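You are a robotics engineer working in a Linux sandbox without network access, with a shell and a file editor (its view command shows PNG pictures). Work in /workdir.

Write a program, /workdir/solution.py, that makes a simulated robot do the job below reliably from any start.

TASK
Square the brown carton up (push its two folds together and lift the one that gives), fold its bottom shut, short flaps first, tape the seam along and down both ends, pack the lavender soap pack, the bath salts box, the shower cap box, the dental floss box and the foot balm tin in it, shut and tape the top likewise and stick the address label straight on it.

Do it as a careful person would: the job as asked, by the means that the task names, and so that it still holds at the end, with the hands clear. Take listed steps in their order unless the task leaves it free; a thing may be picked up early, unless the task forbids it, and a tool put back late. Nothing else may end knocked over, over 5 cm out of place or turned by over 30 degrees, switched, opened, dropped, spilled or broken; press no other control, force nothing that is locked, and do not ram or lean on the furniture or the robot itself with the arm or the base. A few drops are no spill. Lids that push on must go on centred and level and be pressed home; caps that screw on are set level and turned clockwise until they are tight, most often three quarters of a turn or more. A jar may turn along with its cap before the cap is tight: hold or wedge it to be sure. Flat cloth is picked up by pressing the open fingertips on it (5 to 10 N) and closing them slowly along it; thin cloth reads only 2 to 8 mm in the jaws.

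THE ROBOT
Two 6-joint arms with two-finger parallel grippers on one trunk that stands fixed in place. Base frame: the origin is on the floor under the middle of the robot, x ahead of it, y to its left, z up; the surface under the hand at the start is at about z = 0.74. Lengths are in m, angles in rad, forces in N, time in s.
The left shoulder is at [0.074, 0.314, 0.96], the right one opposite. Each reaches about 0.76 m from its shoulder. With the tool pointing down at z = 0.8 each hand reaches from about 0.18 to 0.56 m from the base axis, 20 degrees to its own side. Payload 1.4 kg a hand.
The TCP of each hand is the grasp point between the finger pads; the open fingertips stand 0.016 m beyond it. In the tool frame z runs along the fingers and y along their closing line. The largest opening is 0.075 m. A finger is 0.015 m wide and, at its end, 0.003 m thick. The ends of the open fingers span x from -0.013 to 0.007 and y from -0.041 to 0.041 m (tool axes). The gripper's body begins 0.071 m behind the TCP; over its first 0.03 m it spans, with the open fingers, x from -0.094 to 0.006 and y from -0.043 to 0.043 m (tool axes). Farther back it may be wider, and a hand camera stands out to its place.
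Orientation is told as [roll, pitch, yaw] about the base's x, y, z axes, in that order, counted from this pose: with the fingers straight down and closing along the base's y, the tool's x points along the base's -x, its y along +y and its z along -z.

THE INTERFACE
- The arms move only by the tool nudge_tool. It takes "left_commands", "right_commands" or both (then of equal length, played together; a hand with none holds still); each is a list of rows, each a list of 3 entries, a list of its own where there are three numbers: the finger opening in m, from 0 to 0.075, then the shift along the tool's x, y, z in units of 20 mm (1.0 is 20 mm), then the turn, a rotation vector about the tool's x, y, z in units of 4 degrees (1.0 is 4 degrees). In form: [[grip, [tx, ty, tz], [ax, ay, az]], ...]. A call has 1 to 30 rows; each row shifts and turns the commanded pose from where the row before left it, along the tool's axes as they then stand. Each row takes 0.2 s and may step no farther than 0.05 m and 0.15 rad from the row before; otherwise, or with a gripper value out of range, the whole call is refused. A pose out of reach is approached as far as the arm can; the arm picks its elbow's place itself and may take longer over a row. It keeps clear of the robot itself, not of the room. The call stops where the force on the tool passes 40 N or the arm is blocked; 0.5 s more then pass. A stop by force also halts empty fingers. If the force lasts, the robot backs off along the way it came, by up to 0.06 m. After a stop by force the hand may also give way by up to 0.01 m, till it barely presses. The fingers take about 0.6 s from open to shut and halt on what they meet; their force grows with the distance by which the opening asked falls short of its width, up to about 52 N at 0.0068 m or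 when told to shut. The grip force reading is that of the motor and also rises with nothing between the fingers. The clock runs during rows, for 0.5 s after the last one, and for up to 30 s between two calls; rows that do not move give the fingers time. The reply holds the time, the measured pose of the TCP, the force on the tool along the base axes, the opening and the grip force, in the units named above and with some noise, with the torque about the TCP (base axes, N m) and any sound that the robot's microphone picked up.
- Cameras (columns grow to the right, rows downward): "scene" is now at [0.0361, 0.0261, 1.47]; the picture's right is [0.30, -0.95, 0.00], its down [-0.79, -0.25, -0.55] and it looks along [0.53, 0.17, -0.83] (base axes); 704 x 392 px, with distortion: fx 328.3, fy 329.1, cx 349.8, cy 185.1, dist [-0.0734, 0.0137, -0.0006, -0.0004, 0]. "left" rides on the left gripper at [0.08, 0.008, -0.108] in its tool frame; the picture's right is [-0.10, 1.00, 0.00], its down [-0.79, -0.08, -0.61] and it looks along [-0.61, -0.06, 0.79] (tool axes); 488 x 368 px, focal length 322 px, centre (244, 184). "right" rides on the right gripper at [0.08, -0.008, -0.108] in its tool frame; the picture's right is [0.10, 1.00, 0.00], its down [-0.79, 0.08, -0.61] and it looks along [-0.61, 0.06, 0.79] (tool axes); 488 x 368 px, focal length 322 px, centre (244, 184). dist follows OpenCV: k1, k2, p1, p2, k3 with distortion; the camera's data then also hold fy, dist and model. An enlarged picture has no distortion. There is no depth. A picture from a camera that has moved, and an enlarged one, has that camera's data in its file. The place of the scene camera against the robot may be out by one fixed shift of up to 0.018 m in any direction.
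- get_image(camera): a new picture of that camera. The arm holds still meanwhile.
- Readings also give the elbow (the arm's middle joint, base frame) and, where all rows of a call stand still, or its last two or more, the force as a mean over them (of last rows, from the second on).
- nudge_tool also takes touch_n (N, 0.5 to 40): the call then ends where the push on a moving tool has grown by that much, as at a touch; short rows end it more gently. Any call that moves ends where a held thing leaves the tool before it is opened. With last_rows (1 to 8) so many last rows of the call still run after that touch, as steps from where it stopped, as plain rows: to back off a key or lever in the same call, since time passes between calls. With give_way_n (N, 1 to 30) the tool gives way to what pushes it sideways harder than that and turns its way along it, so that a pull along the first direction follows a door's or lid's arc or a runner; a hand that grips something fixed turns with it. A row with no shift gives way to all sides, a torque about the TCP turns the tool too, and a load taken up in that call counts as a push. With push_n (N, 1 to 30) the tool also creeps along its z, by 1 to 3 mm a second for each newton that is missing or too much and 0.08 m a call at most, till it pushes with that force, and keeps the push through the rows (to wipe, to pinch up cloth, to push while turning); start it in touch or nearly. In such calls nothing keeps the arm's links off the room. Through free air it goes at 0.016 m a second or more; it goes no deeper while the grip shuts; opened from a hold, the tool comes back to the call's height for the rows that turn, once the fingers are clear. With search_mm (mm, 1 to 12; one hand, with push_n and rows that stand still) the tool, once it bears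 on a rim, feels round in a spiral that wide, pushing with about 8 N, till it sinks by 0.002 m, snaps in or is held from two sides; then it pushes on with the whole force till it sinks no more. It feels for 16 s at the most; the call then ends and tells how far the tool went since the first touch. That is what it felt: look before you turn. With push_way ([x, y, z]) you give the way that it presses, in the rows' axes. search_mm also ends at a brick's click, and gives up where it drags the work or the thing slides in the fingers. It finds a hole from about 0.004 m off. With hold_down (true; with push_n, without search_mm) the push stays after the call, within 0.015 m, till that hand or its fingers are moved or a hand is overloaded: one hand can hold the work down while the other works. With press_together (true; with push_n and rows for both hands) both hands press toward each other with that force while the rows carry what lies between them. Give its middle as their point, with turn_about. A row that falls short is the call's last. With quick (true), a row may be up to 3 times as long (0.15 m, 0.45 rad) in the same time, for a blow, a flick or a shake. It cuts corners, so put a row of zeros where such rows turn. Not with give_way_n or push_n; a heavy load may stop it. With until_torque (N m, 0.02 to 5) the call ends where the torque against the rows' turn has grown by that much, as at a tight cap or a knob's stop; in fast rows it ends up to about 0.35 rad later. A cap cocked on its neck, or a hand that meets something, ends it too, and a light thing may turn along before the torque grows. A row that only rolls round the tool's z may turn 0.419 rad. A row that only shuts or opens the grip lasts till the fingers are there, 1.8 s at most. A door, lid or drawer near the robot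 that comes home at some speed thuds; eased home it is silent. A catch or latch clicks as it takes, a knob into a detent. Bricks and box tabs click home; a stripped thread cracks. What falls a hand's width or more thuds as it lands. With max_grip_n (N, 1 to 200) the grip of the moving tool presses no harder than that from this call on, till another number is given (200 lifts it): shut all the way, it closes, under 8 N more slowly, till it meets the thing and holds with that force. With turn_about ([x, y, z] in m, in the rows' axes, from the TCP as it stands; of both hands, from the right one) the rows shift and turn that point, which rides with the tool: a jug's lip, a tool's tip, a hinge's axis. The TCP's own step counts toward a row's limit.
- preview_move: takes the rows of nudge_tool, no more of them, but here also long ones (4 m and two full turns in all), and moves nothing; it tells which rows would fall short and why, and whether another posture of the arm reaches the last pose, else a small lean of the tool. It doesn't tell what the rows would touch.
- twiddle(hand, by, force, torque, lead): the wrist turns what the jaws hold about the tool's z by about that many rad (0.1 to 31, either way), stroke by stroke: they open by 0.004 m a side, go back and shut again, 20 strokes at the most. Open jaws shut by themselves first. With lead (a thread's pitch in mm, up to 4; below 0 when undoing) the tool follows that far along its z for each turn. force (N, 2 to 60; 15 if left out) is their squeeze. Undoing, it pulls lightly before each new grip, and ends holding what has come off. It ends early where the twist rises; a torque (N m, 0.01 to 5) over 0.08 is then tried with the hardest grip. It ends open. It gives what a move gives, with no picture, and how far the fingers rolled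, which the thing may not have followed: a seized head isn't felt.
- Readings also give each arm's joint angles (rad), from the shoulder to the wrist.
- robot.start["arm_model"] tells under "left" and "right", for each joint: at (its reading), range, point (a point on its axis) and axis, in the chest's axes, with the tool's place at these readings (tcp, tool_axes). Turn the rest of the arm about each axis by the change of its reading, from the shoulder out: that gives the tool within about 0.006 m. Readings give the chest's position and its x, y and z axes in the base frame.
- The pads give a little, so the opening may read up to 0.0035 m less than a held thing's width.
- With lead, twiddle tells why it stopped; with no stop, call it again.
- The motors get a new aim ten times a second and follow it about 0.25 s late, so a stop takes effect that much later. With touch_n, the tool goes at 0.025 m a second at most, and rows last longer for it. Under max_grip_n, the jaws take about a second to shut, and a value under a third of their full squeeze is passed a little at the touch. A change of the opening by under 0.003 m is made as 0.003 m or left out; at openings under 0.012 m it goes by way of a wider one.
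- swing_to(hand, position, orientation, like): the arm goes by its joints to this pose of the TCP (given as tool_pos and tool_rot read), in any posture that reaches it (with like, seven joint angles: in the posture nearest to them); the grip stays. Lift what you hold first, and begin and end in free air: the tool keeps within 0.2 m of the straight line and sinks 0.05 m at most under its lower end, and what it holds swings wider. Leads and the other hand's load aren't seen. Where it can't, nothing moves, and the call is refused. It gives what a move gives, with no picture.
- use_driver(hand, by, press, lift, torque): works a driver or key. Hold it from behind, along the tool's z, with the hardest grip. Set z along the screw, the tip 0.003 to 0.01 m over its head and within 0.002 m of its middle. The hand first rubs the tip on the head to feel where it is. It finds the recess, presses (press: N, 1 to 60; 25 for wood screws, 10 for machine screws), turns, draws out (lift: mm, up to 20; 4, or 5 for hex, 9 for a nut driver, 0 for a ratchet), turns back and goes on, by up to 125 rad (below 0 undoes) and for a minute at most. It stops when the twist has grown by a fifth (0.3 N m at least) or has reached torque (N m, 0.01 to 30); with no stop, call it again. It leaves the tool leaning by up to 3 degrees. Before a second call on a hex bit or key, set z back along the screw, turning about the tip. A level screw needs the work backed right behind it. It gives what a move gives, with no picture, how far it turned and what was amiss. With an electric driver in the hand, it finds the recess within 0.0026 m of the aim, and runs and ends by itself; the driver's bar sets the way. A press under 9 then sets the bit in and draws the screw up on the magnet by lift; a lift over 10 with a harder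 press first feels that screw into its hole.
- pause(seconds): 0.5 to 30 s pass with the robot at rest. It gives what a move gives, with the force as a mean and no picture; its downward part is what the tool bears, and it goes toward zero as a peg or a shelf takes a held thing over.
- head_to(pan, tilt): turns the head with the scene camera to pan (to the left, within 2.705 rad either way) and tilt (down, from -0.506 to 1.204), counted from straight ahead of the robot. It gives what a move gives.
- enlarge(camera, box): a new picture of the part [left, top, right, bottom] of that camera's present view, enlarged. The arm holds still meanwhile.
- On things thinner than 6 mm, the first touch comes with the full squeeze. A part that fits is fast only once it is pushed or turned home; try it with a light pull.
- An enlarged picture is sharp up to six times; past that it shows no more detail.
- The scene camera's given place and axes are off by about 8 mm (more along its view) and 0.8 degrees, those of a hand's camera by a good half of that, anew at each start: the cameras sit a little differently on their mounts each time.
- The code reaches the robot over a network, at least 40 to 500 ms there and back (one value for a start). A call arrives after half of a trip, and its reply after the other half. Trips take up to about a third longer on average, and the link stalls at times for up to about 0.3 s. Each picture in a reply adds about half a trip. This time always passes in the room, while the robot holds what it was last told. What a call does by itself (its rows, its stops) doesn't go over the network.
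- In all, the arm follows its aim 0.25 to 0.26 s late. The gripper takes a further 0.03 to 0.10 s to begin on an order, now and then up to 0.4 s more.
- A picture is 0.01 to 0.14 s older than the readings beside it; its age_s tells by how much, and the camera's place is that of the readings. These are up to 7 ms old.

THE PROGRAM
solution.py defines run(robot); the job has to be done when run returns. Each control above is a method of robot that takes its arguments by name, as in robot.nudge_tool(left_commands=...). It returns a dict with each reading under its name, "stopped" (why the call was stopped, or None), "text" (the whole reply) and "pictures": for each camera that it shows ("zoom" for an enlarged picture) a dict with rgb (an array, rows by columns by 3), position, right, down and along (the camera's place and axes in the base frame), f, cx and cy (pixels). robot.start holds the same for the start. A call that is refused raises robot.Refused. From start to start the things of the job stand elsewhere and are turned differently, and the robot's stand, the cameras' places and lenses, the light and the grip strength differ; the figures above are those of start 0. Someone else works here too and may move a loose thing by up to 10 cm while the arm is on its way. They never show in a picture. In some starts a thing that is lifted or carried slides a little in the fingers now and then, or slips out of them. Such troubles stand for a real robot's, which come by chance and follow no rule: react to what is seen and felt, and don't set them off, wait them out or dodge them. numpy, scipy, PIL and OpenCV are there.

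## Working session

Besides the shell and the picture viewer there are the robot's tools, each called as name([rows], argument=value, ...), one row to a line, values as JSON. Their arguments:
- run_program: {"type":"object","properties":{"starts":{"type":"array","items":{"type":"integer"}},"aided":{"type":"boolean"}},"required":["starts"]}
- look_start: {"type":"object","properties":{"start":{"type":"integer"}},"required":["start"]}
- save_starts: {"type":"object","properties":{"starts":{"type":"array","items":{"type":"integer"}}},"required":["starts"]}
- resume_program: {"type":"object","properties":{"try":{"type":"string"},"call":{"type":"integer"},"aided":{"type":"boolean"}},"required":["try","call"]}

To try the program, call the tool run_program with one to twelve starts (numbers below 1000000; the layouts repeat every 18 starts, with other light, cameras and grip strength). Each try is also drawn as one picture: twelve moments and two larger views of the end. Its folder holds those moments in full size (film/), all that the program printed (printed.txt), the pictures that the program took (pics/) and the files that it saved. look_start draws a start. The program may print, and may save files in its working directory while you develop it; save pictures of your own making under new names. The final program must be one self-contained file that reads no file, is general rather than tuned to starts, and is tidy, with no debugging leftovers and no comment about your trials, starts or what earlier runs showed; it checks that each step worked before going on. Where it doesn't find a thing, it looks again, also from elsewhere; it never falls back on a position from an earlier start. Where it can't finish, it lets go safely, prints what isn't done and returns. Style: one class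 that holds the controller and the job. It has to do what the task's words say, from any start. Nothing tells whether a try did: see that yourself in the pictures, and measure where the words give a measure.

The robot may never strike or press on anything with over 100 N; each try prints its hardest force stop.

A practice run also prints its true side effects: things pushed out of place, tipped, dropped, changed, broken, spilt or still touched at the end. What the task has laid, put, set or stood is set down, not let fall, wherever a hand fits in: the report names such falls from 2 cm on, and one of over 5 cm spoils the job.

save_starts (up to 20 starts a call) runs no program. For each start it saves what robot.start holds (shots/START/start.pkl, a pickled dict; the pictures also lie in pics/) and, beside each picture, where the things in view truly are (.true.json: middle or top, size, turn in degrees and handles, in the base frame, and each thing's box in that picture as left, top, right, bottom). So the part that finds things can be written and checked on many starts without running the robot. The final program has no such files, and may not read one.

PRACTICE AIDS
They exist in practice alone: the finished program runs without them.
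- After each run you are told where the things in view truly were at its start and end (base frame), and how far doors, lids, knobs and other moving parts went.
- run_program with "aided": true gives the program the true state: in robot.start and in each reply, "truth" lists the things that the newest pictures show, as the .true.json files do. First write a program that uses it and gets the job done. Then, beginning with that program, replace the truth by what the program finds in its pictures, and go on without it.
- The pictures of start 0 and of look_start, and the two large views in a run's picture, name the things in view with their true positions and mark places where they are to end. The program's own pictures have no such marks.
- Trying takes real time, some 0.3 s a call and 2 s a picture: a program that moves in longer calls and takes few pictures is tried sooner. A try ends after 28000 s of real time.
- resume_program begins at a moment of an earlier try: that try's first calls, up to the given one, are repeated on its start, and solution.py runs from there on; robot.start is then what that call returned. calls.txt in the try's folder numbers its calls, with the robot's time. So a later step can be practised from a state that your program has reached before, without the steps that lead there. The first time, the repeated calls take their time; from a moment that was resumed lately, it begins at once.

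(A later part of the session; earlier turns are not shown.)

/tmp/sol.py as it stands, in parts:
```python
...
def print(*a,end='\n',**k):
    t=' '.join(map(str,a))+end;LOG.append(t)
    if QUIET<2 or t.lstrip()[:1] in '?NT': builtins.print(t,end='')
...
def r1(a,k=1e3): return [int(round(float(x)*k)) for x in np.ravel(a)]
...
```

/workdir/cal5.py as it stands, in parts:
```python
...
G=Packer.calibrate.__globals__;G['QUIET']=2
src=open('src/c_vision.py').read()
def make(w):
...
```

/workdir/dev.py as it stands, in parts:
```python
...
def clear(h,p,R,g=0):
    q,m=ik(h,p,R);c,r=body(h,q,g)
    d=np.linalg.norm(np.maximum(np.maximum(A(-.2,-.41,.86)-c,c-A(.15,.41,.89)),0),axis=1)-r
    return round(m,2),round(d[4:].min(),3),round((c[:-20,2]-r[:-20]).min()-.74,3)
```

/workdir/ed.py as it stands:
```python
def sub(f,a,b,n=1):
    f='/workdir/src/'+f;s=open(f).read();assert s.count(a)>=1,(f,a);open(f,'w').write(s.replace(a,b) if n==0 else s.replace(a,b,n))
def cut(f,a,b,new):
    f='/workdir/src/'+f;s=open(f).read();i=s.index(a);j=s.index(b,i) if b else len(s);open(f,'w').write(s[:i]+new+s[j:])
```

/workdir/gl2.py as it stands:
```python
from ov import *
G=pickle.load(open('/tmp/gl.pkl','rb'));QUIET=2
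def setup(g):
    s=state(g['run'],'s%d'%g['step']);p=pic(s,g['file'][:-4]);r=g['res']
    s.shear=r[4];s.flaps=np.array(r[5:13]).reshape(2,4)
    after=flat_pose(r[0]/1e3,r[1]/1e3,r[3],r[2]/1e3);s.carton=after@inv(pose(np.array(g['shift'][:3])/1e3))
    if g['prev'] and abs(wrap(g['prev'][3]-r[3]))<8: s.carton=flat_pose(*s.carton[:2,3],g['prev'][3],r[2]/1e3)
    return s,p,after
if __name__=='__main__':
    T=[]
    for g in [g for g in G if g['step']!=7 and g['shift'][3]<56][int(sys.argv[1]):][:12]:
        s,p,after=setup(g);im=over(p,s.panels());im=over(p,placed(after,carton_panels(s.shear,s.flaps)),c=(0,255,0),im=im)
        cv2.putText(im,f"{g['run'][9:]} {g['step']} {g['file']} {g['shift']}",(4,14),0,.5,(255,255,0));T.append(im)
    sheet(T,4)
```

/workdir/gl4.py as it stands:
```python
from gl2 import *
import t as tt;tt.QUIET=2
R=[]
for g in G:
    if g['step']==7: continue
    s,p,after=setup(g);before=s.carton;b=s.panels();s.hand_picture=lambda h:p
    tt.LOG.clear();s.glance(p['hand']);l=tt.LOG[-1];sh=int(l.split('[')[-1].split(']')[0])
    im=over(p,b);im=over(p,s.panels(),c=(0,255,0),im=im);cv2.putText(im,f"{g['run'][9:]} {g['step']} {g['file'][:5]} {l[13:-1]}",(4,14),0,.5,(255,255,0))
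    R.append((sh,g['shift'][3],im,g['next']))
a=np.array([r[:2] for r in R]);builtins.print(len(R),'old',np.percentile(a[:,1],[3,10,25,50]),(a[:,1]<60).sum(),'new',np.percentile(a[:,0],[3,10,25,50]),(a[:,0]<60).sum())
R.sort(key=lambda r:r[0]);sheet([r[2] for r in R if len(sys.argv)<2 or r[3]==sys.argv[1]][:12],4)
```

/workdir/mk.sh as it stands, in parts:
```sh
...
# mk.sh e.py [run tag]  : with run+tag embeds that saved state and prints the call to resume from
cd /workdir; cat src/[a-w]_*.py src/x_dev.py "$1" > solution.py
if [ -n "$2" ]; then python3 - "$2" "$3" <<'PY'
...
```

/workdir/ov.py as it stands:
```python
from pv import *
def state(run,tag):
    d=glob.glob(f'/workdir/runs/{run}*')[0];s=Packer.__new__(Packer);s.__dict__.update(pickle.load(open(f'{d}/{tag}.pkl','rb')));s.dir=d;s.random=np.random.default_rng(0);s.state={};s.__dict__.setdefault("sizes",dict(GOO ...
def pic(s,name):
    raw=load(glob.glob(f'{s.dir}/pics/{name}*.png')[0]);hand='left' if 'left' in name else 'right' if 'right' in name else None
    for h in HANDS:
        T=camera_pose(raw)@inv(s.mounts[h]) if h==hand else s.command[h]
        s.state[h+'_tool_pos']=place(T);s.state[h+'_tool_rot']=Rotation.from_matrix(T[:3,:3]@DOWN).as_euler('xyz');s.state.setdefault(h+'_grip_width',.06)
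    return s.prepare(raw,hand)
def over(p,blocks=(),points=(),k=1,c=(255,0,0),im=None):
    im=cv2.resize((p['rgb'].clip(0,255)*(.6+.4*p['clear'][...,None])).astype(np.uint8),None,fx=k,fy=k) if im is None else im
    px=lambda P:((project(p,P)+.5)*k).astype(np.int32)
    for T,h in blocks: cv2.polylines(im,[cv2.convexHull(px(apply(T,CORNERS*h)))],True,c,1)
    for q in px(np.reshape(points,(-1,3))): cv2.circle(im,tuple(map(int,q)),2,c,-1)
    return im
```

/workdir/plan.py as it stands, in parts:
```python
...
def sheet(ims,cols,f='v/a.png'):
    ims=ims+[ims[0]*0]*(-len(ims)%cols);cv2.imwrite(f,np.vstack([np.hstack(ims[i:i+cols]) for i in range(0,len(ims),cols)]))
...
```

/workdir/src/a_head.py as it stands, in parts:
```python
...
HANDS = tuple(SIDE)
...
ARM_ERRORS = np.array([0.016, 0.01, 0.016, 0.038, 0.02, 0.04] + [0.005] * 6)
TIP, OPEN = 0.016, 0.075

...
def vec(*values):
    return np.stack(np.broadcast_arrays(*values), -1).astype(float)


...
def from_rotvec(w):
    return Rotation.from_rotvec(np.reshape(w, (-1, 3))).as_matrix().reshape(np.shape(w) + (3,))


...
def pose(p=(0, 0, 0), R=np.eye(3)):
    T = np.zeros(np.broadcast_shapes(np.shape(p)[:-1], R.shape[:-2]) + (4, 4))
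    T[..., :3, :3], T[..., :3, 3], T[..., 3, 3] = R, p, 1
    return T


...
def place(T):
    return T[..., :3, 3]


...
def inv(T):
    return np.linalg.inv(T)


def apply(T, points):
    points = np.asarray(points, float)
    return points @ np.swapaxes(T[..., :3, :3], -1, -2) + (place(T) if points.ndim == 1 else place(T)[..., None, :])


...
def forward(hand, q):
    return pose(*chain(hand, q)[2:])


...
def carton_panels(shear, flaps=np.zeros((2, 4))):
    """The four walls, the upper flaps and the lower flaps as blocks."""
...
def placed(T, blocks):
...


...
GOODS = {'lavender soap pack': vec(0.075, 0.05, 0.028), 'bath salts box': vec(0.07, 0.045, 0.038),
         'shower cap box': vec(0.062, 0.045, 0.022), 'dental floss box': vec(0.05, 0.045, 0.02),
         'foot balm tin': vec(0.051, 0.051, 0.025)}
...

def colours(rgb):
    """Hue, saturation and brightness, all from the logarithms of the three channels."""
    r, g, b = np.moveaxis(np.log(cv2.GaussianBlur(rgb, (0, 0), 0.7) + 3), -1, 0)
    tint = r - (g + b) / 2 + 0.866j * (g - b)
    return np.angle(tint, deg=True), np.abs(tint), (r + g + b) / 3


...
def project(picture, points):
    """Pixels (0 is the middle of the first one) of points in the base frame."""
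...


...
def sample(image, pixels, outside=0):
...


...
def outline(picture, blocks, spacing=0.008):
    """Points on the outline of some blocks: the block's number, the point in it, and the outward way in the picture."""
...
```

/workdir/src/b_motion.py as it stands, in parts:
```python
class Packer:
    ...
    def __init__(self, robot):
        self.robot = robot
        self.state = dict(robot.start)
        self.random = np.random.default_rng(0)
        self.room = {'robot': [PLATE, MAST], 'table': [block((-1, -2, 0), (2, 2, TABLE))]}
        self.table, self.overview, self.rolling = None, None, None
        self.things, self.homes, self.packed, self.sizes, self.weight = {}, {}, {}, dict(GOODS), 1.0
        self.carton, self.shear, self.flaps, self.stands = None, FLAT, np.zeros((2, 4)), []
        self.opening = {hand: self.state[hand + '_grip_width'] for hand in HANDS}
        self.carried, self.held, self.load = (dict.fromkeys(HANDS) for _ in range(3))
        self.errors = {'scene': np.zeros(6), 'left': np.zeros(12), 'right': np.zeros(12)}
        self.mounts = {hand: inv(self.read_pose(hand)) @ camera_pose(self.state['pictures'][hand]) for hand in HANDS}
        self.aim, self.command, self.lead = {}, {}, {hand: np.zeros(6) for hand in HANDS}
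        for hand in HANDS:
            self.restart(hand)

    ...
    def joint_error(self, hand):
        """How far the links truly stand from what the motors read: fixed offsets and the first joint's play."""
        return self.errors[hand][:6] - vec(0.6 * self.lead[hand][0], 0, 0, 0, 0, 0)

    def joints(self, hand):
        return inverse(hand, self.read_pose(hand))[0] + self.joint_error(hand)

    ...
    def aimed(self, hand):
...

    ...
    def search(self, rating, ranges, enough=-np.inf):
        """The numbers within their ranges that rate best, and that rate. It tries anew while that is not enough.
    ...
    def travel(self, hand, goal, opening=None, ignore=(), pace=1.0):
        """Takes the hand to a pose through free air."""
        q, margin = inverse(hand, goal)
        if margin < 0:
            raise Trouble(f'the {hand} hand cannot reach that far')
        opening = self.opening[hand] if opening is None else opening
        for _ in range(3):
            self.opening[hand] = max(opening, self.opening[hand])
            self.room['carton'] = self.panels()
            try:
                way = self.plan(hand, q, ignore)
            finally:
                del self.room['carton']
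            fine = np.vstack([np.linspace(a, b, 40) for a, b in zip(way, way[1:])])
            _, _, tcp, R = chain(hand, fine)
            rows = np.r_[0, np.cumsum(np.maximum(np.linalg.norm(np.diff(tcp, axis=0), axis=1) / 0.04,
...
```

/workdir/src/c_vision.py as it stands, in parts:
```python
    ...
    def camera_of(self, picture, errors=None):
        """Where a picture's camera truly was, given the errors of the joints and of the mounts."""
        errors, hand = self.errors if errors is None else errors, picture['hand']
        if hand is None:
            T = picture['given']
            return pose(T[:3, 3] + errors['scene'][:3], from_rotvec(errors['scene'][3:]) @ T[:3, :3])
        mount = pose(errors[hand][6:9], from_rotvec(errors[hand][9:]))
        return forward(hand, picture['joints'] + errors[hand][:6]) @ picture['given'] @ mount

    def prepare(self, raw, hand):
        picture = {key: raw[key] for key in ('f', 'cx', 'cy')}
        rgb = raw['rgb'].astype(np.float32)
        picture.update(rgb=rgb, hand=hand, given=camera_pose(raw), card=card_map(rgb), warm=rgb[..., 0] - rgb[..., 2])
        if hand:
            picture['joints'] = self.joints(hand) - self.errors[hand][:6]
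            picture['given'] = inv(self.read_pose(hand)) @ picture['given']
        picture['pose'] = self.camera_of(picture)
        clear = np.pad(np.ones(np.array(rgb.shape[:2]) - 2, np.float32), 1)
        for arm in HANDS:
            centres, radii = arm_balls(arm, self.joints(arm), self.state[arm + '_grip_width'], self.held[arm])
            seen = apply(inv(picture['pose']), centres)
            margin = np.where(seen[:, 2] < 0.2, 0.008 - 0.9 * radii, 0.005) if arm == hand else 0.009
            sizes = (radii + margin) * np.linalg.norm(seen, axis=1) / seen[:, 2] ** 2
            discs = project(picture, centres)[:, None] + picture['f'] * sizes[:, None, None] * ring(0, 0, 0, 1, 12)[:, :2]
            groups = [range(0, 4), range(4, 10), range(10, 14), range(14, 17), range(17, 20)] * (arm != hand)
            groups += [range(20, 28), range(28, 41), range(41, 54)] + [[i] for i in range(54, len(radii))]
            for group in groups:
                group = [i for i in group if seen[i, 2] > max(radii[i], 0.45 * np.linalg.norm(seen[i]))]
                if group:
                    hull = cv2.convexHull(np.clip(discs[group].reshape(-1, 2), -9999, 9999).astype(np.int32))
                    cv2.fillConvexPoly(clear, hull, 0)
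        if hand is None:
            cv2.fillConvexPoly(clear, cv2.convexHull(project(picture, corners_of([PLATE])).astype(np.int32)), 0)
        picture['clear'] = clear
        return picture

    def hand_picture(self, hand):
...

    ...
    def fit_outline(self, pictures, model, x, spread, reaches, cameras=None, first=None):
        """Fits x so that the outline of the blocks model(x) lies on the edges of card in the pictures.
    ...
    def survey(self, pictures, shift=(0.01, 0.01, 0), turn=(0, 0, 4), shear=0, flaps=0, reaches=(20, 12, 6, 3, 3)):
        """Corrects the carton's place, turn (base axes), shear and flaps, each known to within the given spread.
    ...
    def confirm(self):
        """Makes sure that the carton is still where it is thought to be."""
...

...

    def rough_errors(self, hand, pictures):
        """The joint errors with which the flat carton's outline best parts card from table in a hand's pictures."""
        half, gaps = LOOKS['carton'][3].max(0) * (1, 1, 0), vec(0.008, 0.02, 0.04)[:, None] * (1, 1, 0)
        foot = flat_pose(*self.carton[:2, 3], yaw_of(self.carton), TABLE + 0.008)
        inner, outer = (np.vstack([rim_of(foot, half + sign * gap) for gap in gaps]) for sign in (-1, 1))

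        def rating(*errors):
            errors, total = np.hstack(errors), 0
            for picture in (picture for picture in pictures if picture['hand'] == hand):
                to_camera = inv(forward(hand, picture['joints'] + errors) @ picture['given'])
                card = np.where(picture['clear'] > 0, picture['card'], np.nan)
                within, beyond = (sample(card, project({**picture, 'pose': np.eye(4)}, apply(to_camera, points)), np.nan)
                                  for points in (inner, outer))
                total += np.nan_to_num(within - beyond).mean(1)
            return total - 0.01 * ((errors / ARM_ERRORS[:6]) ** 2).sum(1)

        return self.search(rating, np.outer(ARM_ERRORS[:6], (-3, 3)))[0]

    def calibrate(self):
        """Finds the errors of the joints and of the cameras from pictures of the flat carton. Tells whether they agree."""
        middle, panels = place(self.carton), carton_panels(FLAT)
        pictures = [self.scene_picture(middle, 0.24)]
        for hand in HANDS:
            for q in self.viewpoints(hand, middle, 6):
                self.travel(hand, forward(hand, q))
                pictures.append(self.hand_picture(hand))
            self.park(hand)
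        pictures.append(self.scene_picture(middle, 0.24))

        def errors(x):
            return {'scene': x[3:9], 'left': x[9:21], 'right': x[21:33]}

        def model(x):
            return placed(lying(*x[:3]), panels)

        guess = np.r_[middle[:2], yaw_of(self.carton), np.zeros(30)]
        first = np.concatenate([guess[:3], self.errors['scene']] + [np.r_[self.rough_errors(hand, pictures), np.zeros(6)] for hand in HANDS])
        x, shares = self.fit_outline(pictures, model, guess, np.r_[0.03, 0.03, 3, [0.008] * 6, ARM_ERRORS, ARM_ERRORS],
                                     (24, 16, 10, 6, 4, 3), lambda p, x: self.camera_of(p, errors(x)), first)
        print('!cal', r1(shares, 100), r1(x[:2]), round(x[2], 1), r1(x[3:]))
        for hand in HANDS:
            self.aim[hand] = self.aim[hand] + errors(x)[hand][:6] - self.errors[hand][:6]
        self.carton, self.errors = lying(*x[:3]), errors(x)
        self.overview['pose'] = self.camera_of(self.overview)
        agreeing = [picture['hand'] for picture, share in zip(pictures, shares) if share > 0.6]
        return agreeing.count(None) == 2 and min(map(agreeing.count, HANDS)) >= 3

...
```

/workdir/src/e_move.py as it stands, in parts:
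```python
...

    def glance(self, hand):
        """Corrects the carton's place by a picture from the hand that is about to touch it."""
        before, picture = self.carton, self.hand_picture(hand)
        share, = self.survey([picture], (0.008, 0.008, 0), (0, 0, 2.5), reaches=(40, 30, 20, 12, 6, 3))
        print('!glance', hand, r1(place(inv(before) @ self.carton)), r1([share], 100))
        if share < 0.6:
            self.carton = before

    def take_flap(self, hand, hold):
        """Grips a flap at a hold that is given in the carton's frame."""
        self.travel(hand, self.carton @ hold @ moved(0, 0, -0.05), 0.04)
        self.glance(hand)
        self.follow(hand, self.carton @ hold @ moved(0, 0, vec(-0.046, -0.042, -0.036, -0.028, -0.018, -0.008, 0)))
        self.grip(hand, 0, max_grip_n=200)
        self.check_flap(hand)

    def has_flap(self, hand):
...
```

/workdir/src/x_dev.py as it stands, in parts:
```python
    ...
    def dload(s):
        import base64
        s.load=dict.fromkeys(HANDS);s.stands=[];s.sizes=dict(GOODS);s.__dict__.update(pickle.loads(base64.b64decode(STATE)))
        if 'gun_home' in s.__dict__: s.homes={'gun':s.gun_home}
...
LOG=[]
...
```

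View /workdir/v/a.png

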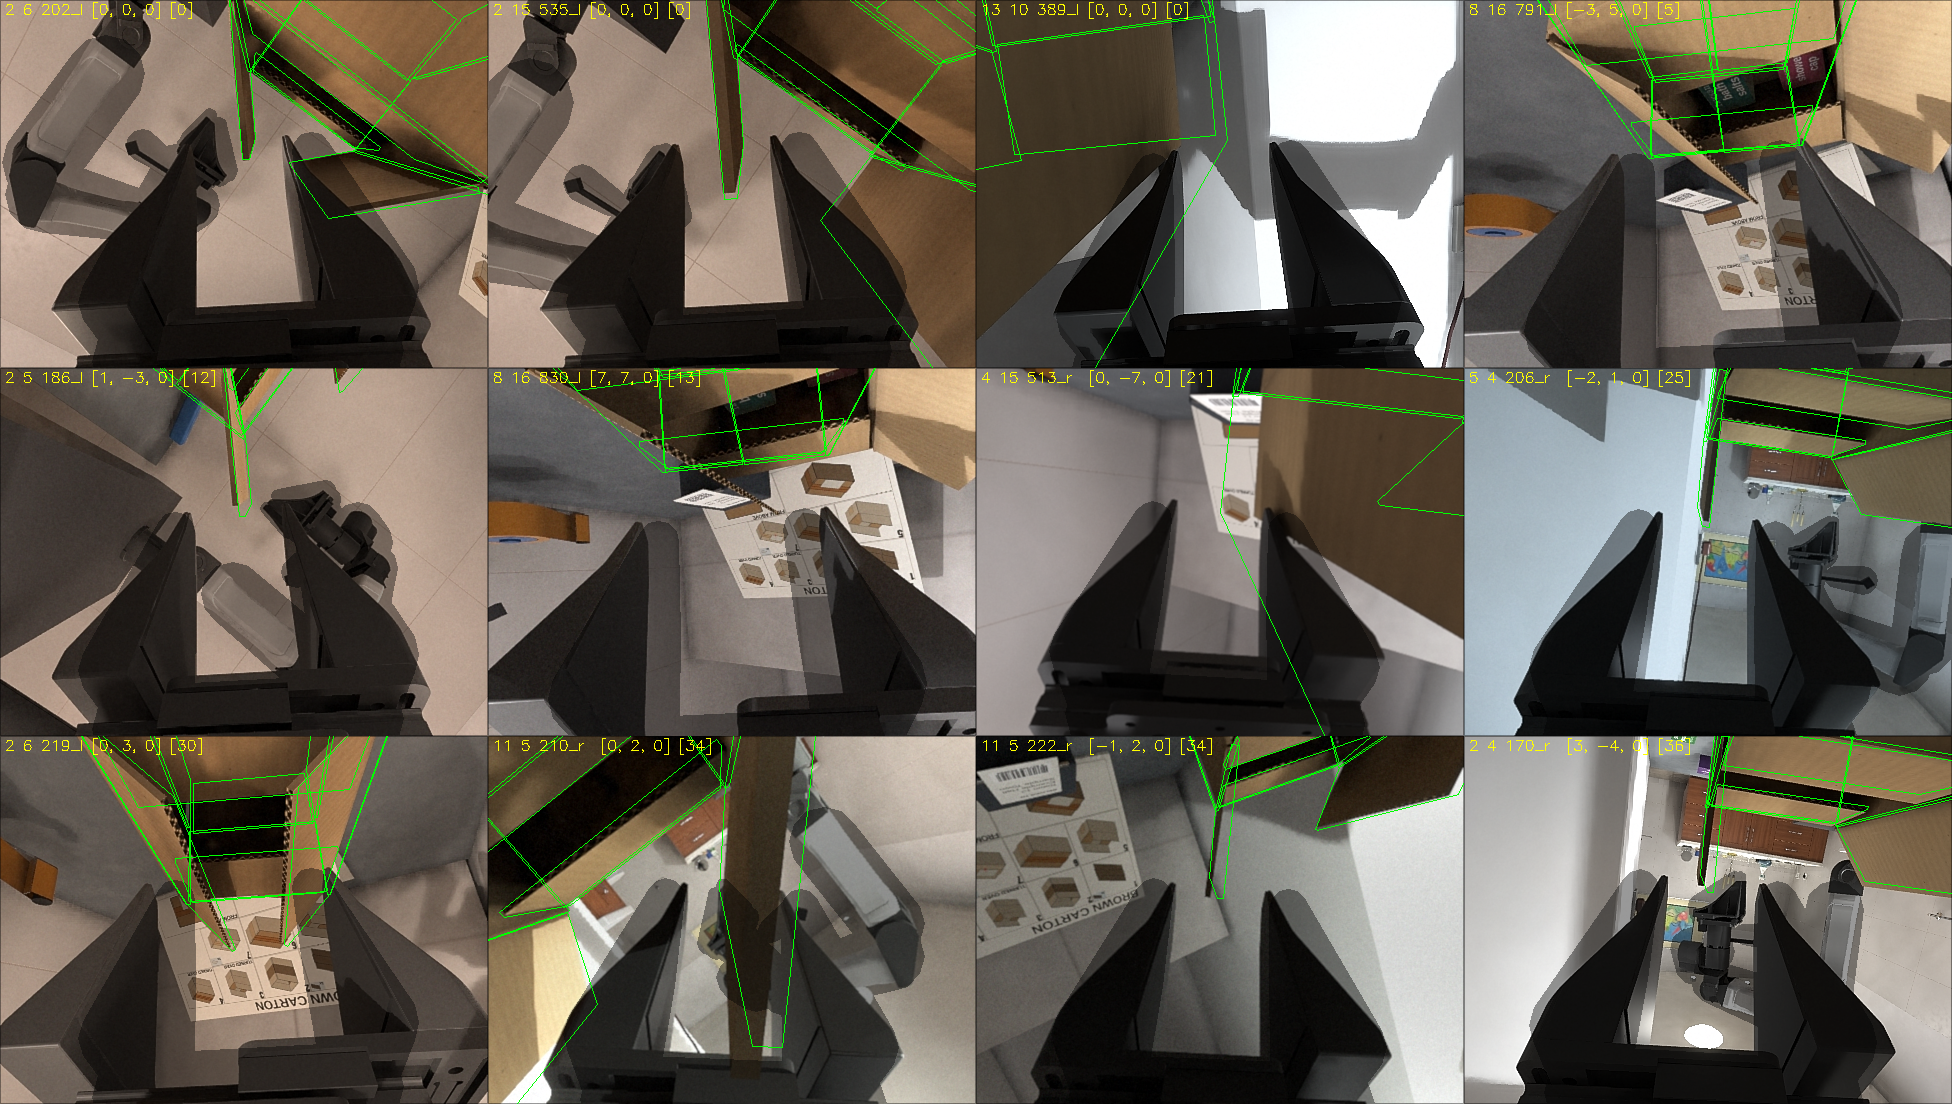

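```bash
cd /workdir && python3 - <<'EOF'
from ed import *
sub('a_head.py','def colours(rgb):','''def balanced(rgb):
    """A picture without its camera's colour cast."""
    some = rgb[::3, ::3]
    tints = np.log(some + 3.0) - np.log(some + 3.0).mean(-1, keepdims=True)
    grey = (np.abs(tints).max(-1) < 0.16) & (some.max(-1) < 250) & (some.min(-1) > 20)
    return (rgb / np.exp(np.median(np.vstack([tints[grey], np.zeros((200, 3))]), 0))).astype(np.float32)


def colours(rgb):''')
sub('c_vision.py',"rgb = raw['rgb'].astype(np.float32)","rgb = balanced(raw['rgb'])")
EOF
python3 gl4.py
python3 - <<'EOF'
from ed import *
cut('e_move.py','    def glance(self, hand):','    def take_flap','''    def glance(self, hand):
        """Corrects the carton's place and long flaps by a picture from the hand that is about to touch it."""
        before, picture, panels = (self.carton, self.flaps), self.hand_picture(hand), self.panels()
        numbers, points, normals, _ = outline(picture, panels, 0.004)
        points = np.array([apply(panels[number][0], point) for number, point in zip(numbers, points)]).reshape(-1, 3)
        shifts = vec(*np.meshgrid(*[np.linspace(-0.022, 0.022, 23)] * 2), 0).reshape(-1, 3)
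        pixels, card = project(picture, points + shifts[:, None]), np.where(picture['clear'] > 0, picture['card'], np.nan)
        steps = [sample(card, pixels - gap * normals, np.nan) - sample(card, pixels + gap * normals, np.nan) for gap in (3, 7, 14)]
        rates = np.nansum(steps, (0, 2)) / (np.isfinite(steps).sum((0, 2)) + 40) - 400 * (shifts ** 2).sum(1)
        self.carton = pose(shifts[rates.argmax()]) @ self.carton
        share, = self.survey([picture], (0.005, 0.005, 0), (0, 0, 2), 0, [[2, 0] * 2, [0] * 4], (14, 10, 6, 4, 3))
        print('!glance', hand, r1(place(inv(before[0]) @ self.carton)), r1([rates.max(), share], 100))
        if share < 0.4:
            self.carton, self.flaps = before

''')
EOF
cat ed.py; sed -i "s/sh=int(l.split('\[')\[-1\].split('\]')\[0\])/sh=int(l.split(',')[-1].split(']')[0])/" gl4.py; python3 gl4.py
```

```text
152 old [17.3 41.2 58.5 72. ] 42 new [28.24 48.   60.75 75.  ] 35
def sub(f,a,b,n=1):
    f='/workdir/src/'+f;s=open(f).read();assert s.count(a)>=1,(f,a);open(f,'w').write(s.replace(a,b) if n==0 else s.replace(a,b,n))
def cut(f,a,b,new):
    f='/workdir/src/'+f;s=open(f).read();i=s.index(a);j=s.index(b,i) if b else len(s);open(f,'w').write(s[:i]+new+s[j:])
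152 old [17.3 41.2 58.5 72. ] 42 new [37.  53.  69.  83.5] 27
```

View /workdir/v/a.png

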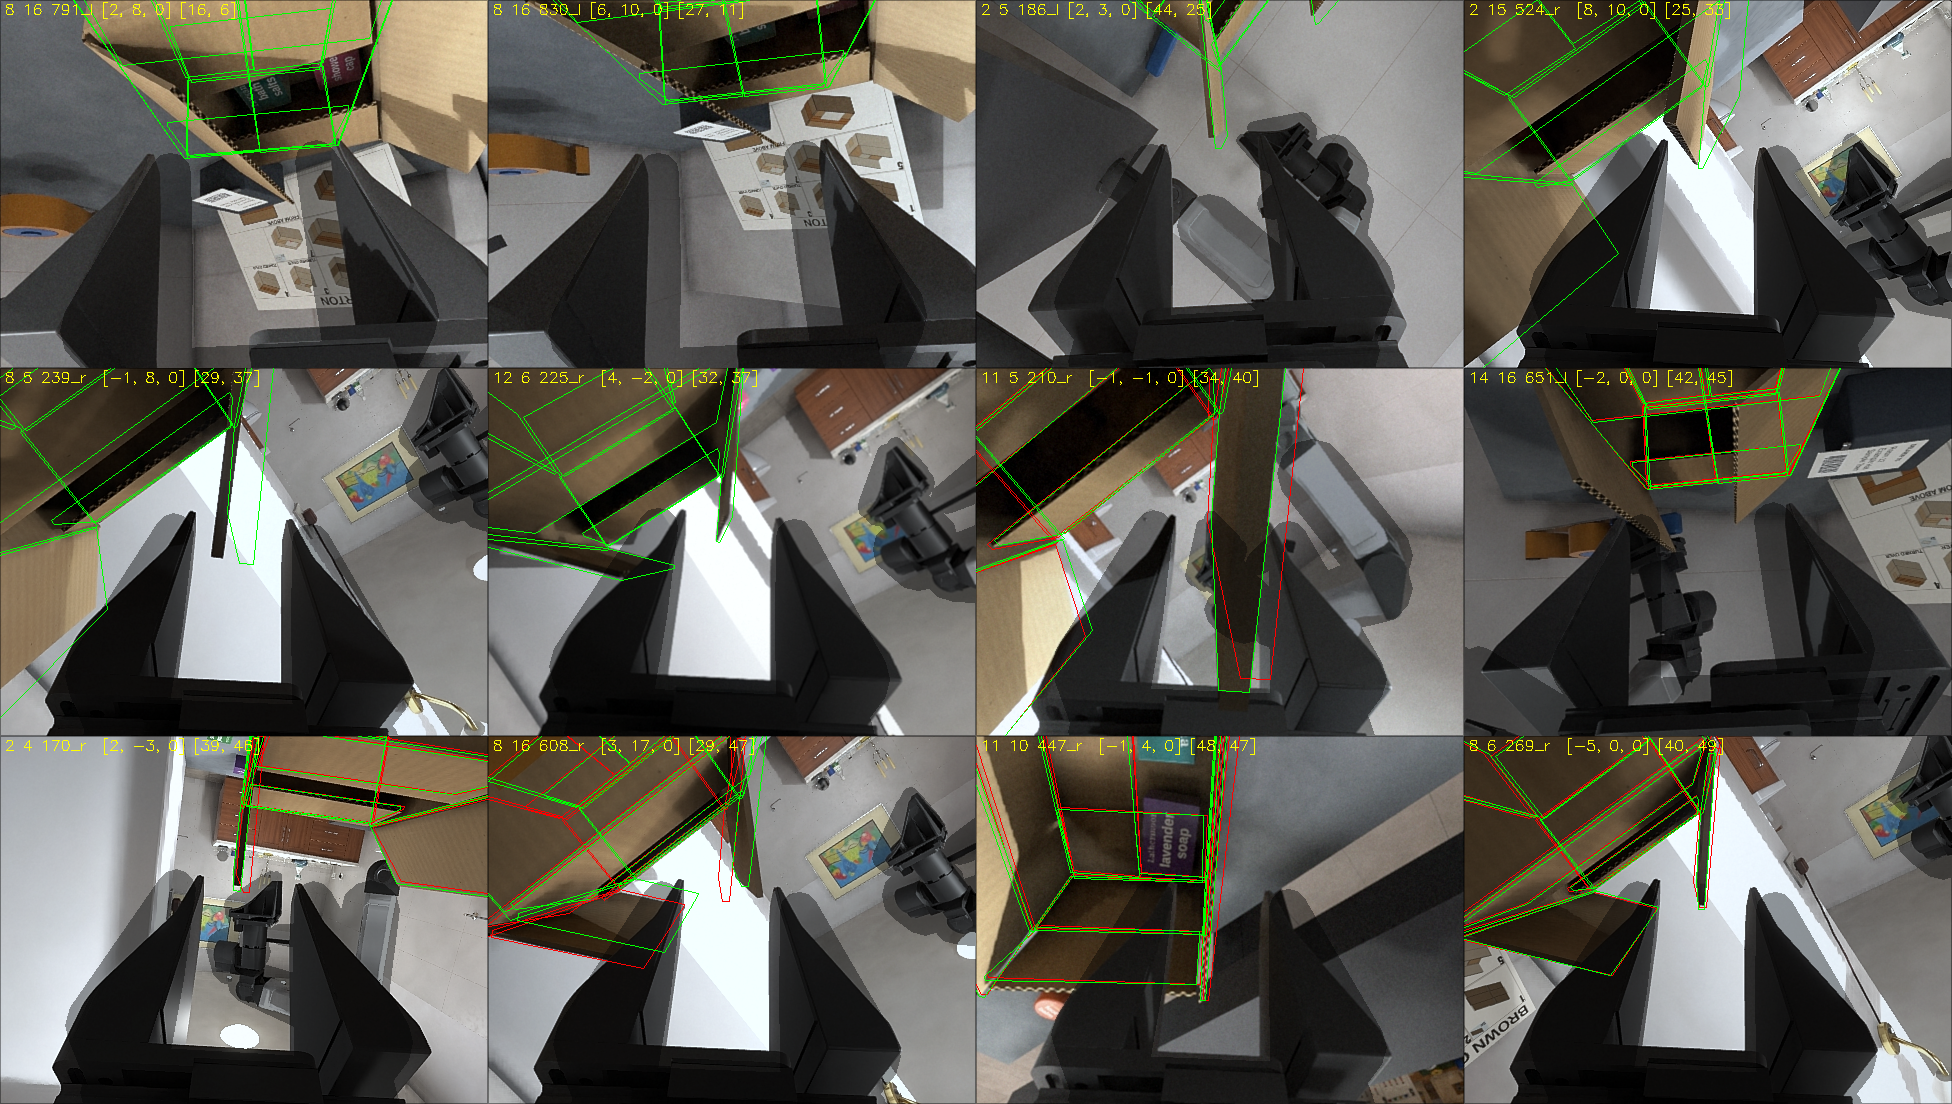

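```bash
cd /workdir && cat cal9.py; python3 - <<'EOF'
from ed import *
cut('e_move.py','    def glance(self, hand):','    def take_flap','''    def glance(self, hand):
        """Lines a hand up with the carton by a picture of its own. The correction lasts till the hand travels on."""
        picture, spread = self.hand_picture(hand), np.r_[POSTURE_ERRORS, 2, 2]

        def flaps(x):
            return self.flaps + [[x[6], 0, x[7], 0], [0] * 4]

        def camera(picture, x):
            return self.camera_of(picture, {hand: self.errors[hand] + np.r_[x[:6], np.zeros(6)]})

        first = np.r_[self.rough_errors([picture], POSTURE_ERRORS), 0, 0]
        x, (share,) = self.fit_outline([picture], lambda x: placed(self.carton, carton_panels(self.shear, flaps(x))),
                                       np.zeros(8), spread, (14, 10, 6, 4, 3), camera, first)
        print('!glance', hand, r1((apply(forward(hand, self.aim[hand] + x[:6]), Z * .04) - apply(self.aimed(hand), Z * .04)) @ self.aimed(hand)[:3, :3]), r1(x[6:], 1), r1([np.linalg.norm(x / spread) / 10, share], 100))
        if share < 0.4:
            return self.confirm()
        self.flaps = flaps(x)
        self.trim(hand, self.trims[hand] + x[:6])

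''')
cut('c_vision.py','    def rough_errors(','    def calibrate','''    def rough_errors(self, pictures, spread):
        """The further joint errors with which the carton's outline best parts card from the rest in a hand's pictures."""
        hand, panels, views = pictures[0]['hand'], self.panels(), []
        for picture in pictures:
            numbers, points, normals, _ = outline(picture, panels, 0.008)
            points = np.array([apply(panels[number][0], point) for number, point in zip(numbers, points)]).reshape(-1, 3)
            views.append((picture, np.where(picture['clear'] > 0, picture['card'], np.nan), points, normals))

        def rating(*errors):
            errors, total = np.hstack(errors), 0
            for picture, card, points, normals in views:
                camera = forward(hand, picture['joints'] + self.errors[hand][:6] + errors) @ picture['given'] @ self.mount_error(hand)
                pixels = project({**picture, 'pose': camera}, points)
                steps = [sample(card, pixels - gap * normals, np.nan) - sample(card, pixels + gap * normals, np.nan)
                         for gap in (3, 8, 20)]
                total += np.nansum(steps, (0, 2)) / (np.isfinite(steps).sum((0, 2)) + 30)
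            return total - 0.015 * ((errors / spread) ** 2).sum(1)

        return self.search(rating, np.outer(spread, (-3, 3)))[0]

''')
sub('c_vision.py',"[np.r_[self.rough_errors(hand, pictures), np.zeros(6)] for hand in HANDS])","""[
            self.errors[hand] + np.r_[self.rough_errors([p for p in pictures if p['hand'] == hand], ARM_ERRORS[:6]), np.zeros(6)]
            for hand in HANDS])""")
cut('c_vision.py','        mount = pose(errors[hand][6:9]','    def prepare','''        return forward(hand, picture['joints'] + errors[hand][..., :6]) @ picture['given'] @ pose(errors[hand][..., 6:9], from_rotvec(errors[hand][..., 9:]))

''')
sub('c_vision.py',"camera = forward(hand, picture['joints'] + self.errors[hand][:6] + errors) @ picture['given'] @ self.mount_error(hand)","camera = self.camera_of(picture, {hand: self.errors[hand] + np.pad(errors, ((0, 0), (0, 6)))})")
sub('a_head.py','TIP, OPEN =','POSTURE_ERRORS = np.array([0.014, 0.012, 0.016, 0.025, 0.025, 0.02])\nTIP, OPEN =')
sub('b_motion.py',"        self.aim, self.command, self.lead =","        self.trims = {hand: np.zeros(6) for hand in HANDS}\n        self.aim, self.command, self.lead =")
sub('b_motion.py',"return self.errors[hand][:6] - vec(","return self.errors[hand][:6] + self.trims[hand] - vec(")
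sub('b_motion.py',"    def joints(self, hand):",'''    def trim(self, hand, errors):
        """Sets the further joint errors that hold in the present posture."""
        self.aim[hand], self.trims[hand] = self.aim[hand] + errors - self.trims[hand], errors

    def joints(self, hand):''')
sub('b_motion.py',"        opening = self.opening[hand] if opening is None else opening\n        for _ in range(3):","        opening = self.opening[hand] if opening is None else opening\n        self.trim(hand, np.zeros(6))\n        for _ in range(3):")
sub('x_dev.py',"s.sizes=dict(GOODS);s.__dict__","s.sizes=dict(GOODS);s.trims={h:np.zeros(6) for h in HANDS};s.__dict__")
EOF
sed -i 's/s.state={};/s.state={};s.__dict__.setdefault("trims",{h:np.zeros(6) for h in HANDS});/' ov.py
cat > gl4.py <<'EOF'
from gl2 import *
import t as tt;tt.QUIET=2
R=[]
for g in G:
    if g['step']==7: continue
    s,p,after=setup(g);b=s.panels();h=p['hand'];s.hand_picture=lambda h:p;s.aim[h]=s.joints(h);s.confirm=lambda:0
    tt.LOG.clear();s.glance(h);l=tt.LOG[-1].replace(' ','');sh=int(l.split(',')[-1].split(']')[0])
    im=over(p,b);im=over({**p,'pose':s.camera_of(p,{h:s.errors[h]+np.r_[s.trims[h],np.zeros(6)]})},s.panels(),c=(0,255,0),im=im);cv2.putText(im,f"{g['run'][9:]} {g['step']} {g['file'][:5]} {l[l.index('['):-1]}",(4,14),0,.5,(255,255,0))
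    R.append((sh,g['shift'][3],im,g['next'],eval(l[l.index('['):l.index(']')+1])))
a=np.array([r[:2] for r in R]);builtins.print(len(R),'old',np.percentile(a[:,1],[3,10,25,50]),(a[:,1]<60).sum(),'new',np.percentile(a[:,0],[3,10,25,50]),(a[:,0]<60).sum(),'rms',np.std([r[4] for r in R],0))
R.sort(key=lambda r:r[0]);sheet([r[2] for r in R][:12],4);sheet([r[2] for r in R if r[3]=='shut'][:16],4,'v/b.png')
R.sort(key=lambda r:-np.linalg.norm(r[4]));sheet([r[2] for r in R][:12],4,'v/c.png')
EOF
time python3 gl4.py
```

```text
import os;os.environ['OMP_NUM_THREADS']='1'
from ov import *
import sys,re,time
G=Packer.calibrate.__globals__;G['QUIET']=2
for r in sys.argv[1:]:
    s=state('098_start0','s1');s.dir='/workdir/runs/'+r;log=open(s.dir+'/log.txt').read();s.errors={k:v*0 for k,v in s.errors.items()};s.lead={h:np.zeros(6) for h in HANDS}
    names=sorted((os.path.basename(f)[:-4] for f in glob.glob(s.dir+'/pics/*.png') if not os.path.basename(f).startswith('000')))
    hs=[i for i,n in enumerate(names) if n[4:] in('left','right')][:12];P=[pic(s,n) for n in names[hs[0]-1:hs[-1]+2]]
    m=re.search(r'found carton s \[(.*?)\] (\[.*?\])?',log);f=np.array(eval(m.group(1)),float);e=np.array(eval(m.group(2) or '[0,0,0]'));s.carton=lying(*f[:2]/1e3,f[2])
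    it=iter(P);s.scene_picture=s.hand_picture=lambda *a:next(it);s.viewpoints=lambda *a:[np.zeros(6)]*6;s.travel=s.park=lambda *a:0;s.overview=P[0];G['LOG'].clear();t=time.time()
    ok=s.calibrate();builtins.print(r[4:],ok,round(time.time()-t),'err',r1(s.carton[:2,3]-(f-e)[:2]/1e3),G['LOG'][-1].replace(', ',',')[5:].split(']')[0],r1(s.errors['left'][:6]),r1(s.errors['right'][:6]),flush=True)
152 old [17.3 41.2 58.5 72. ] 42 new [43.12 58.1  77.75 88.  ] 17 rms [3.2463 3.0999 2.3764]
real	1m11.730s
user	1m13.245s
sys	0m0.835s
```

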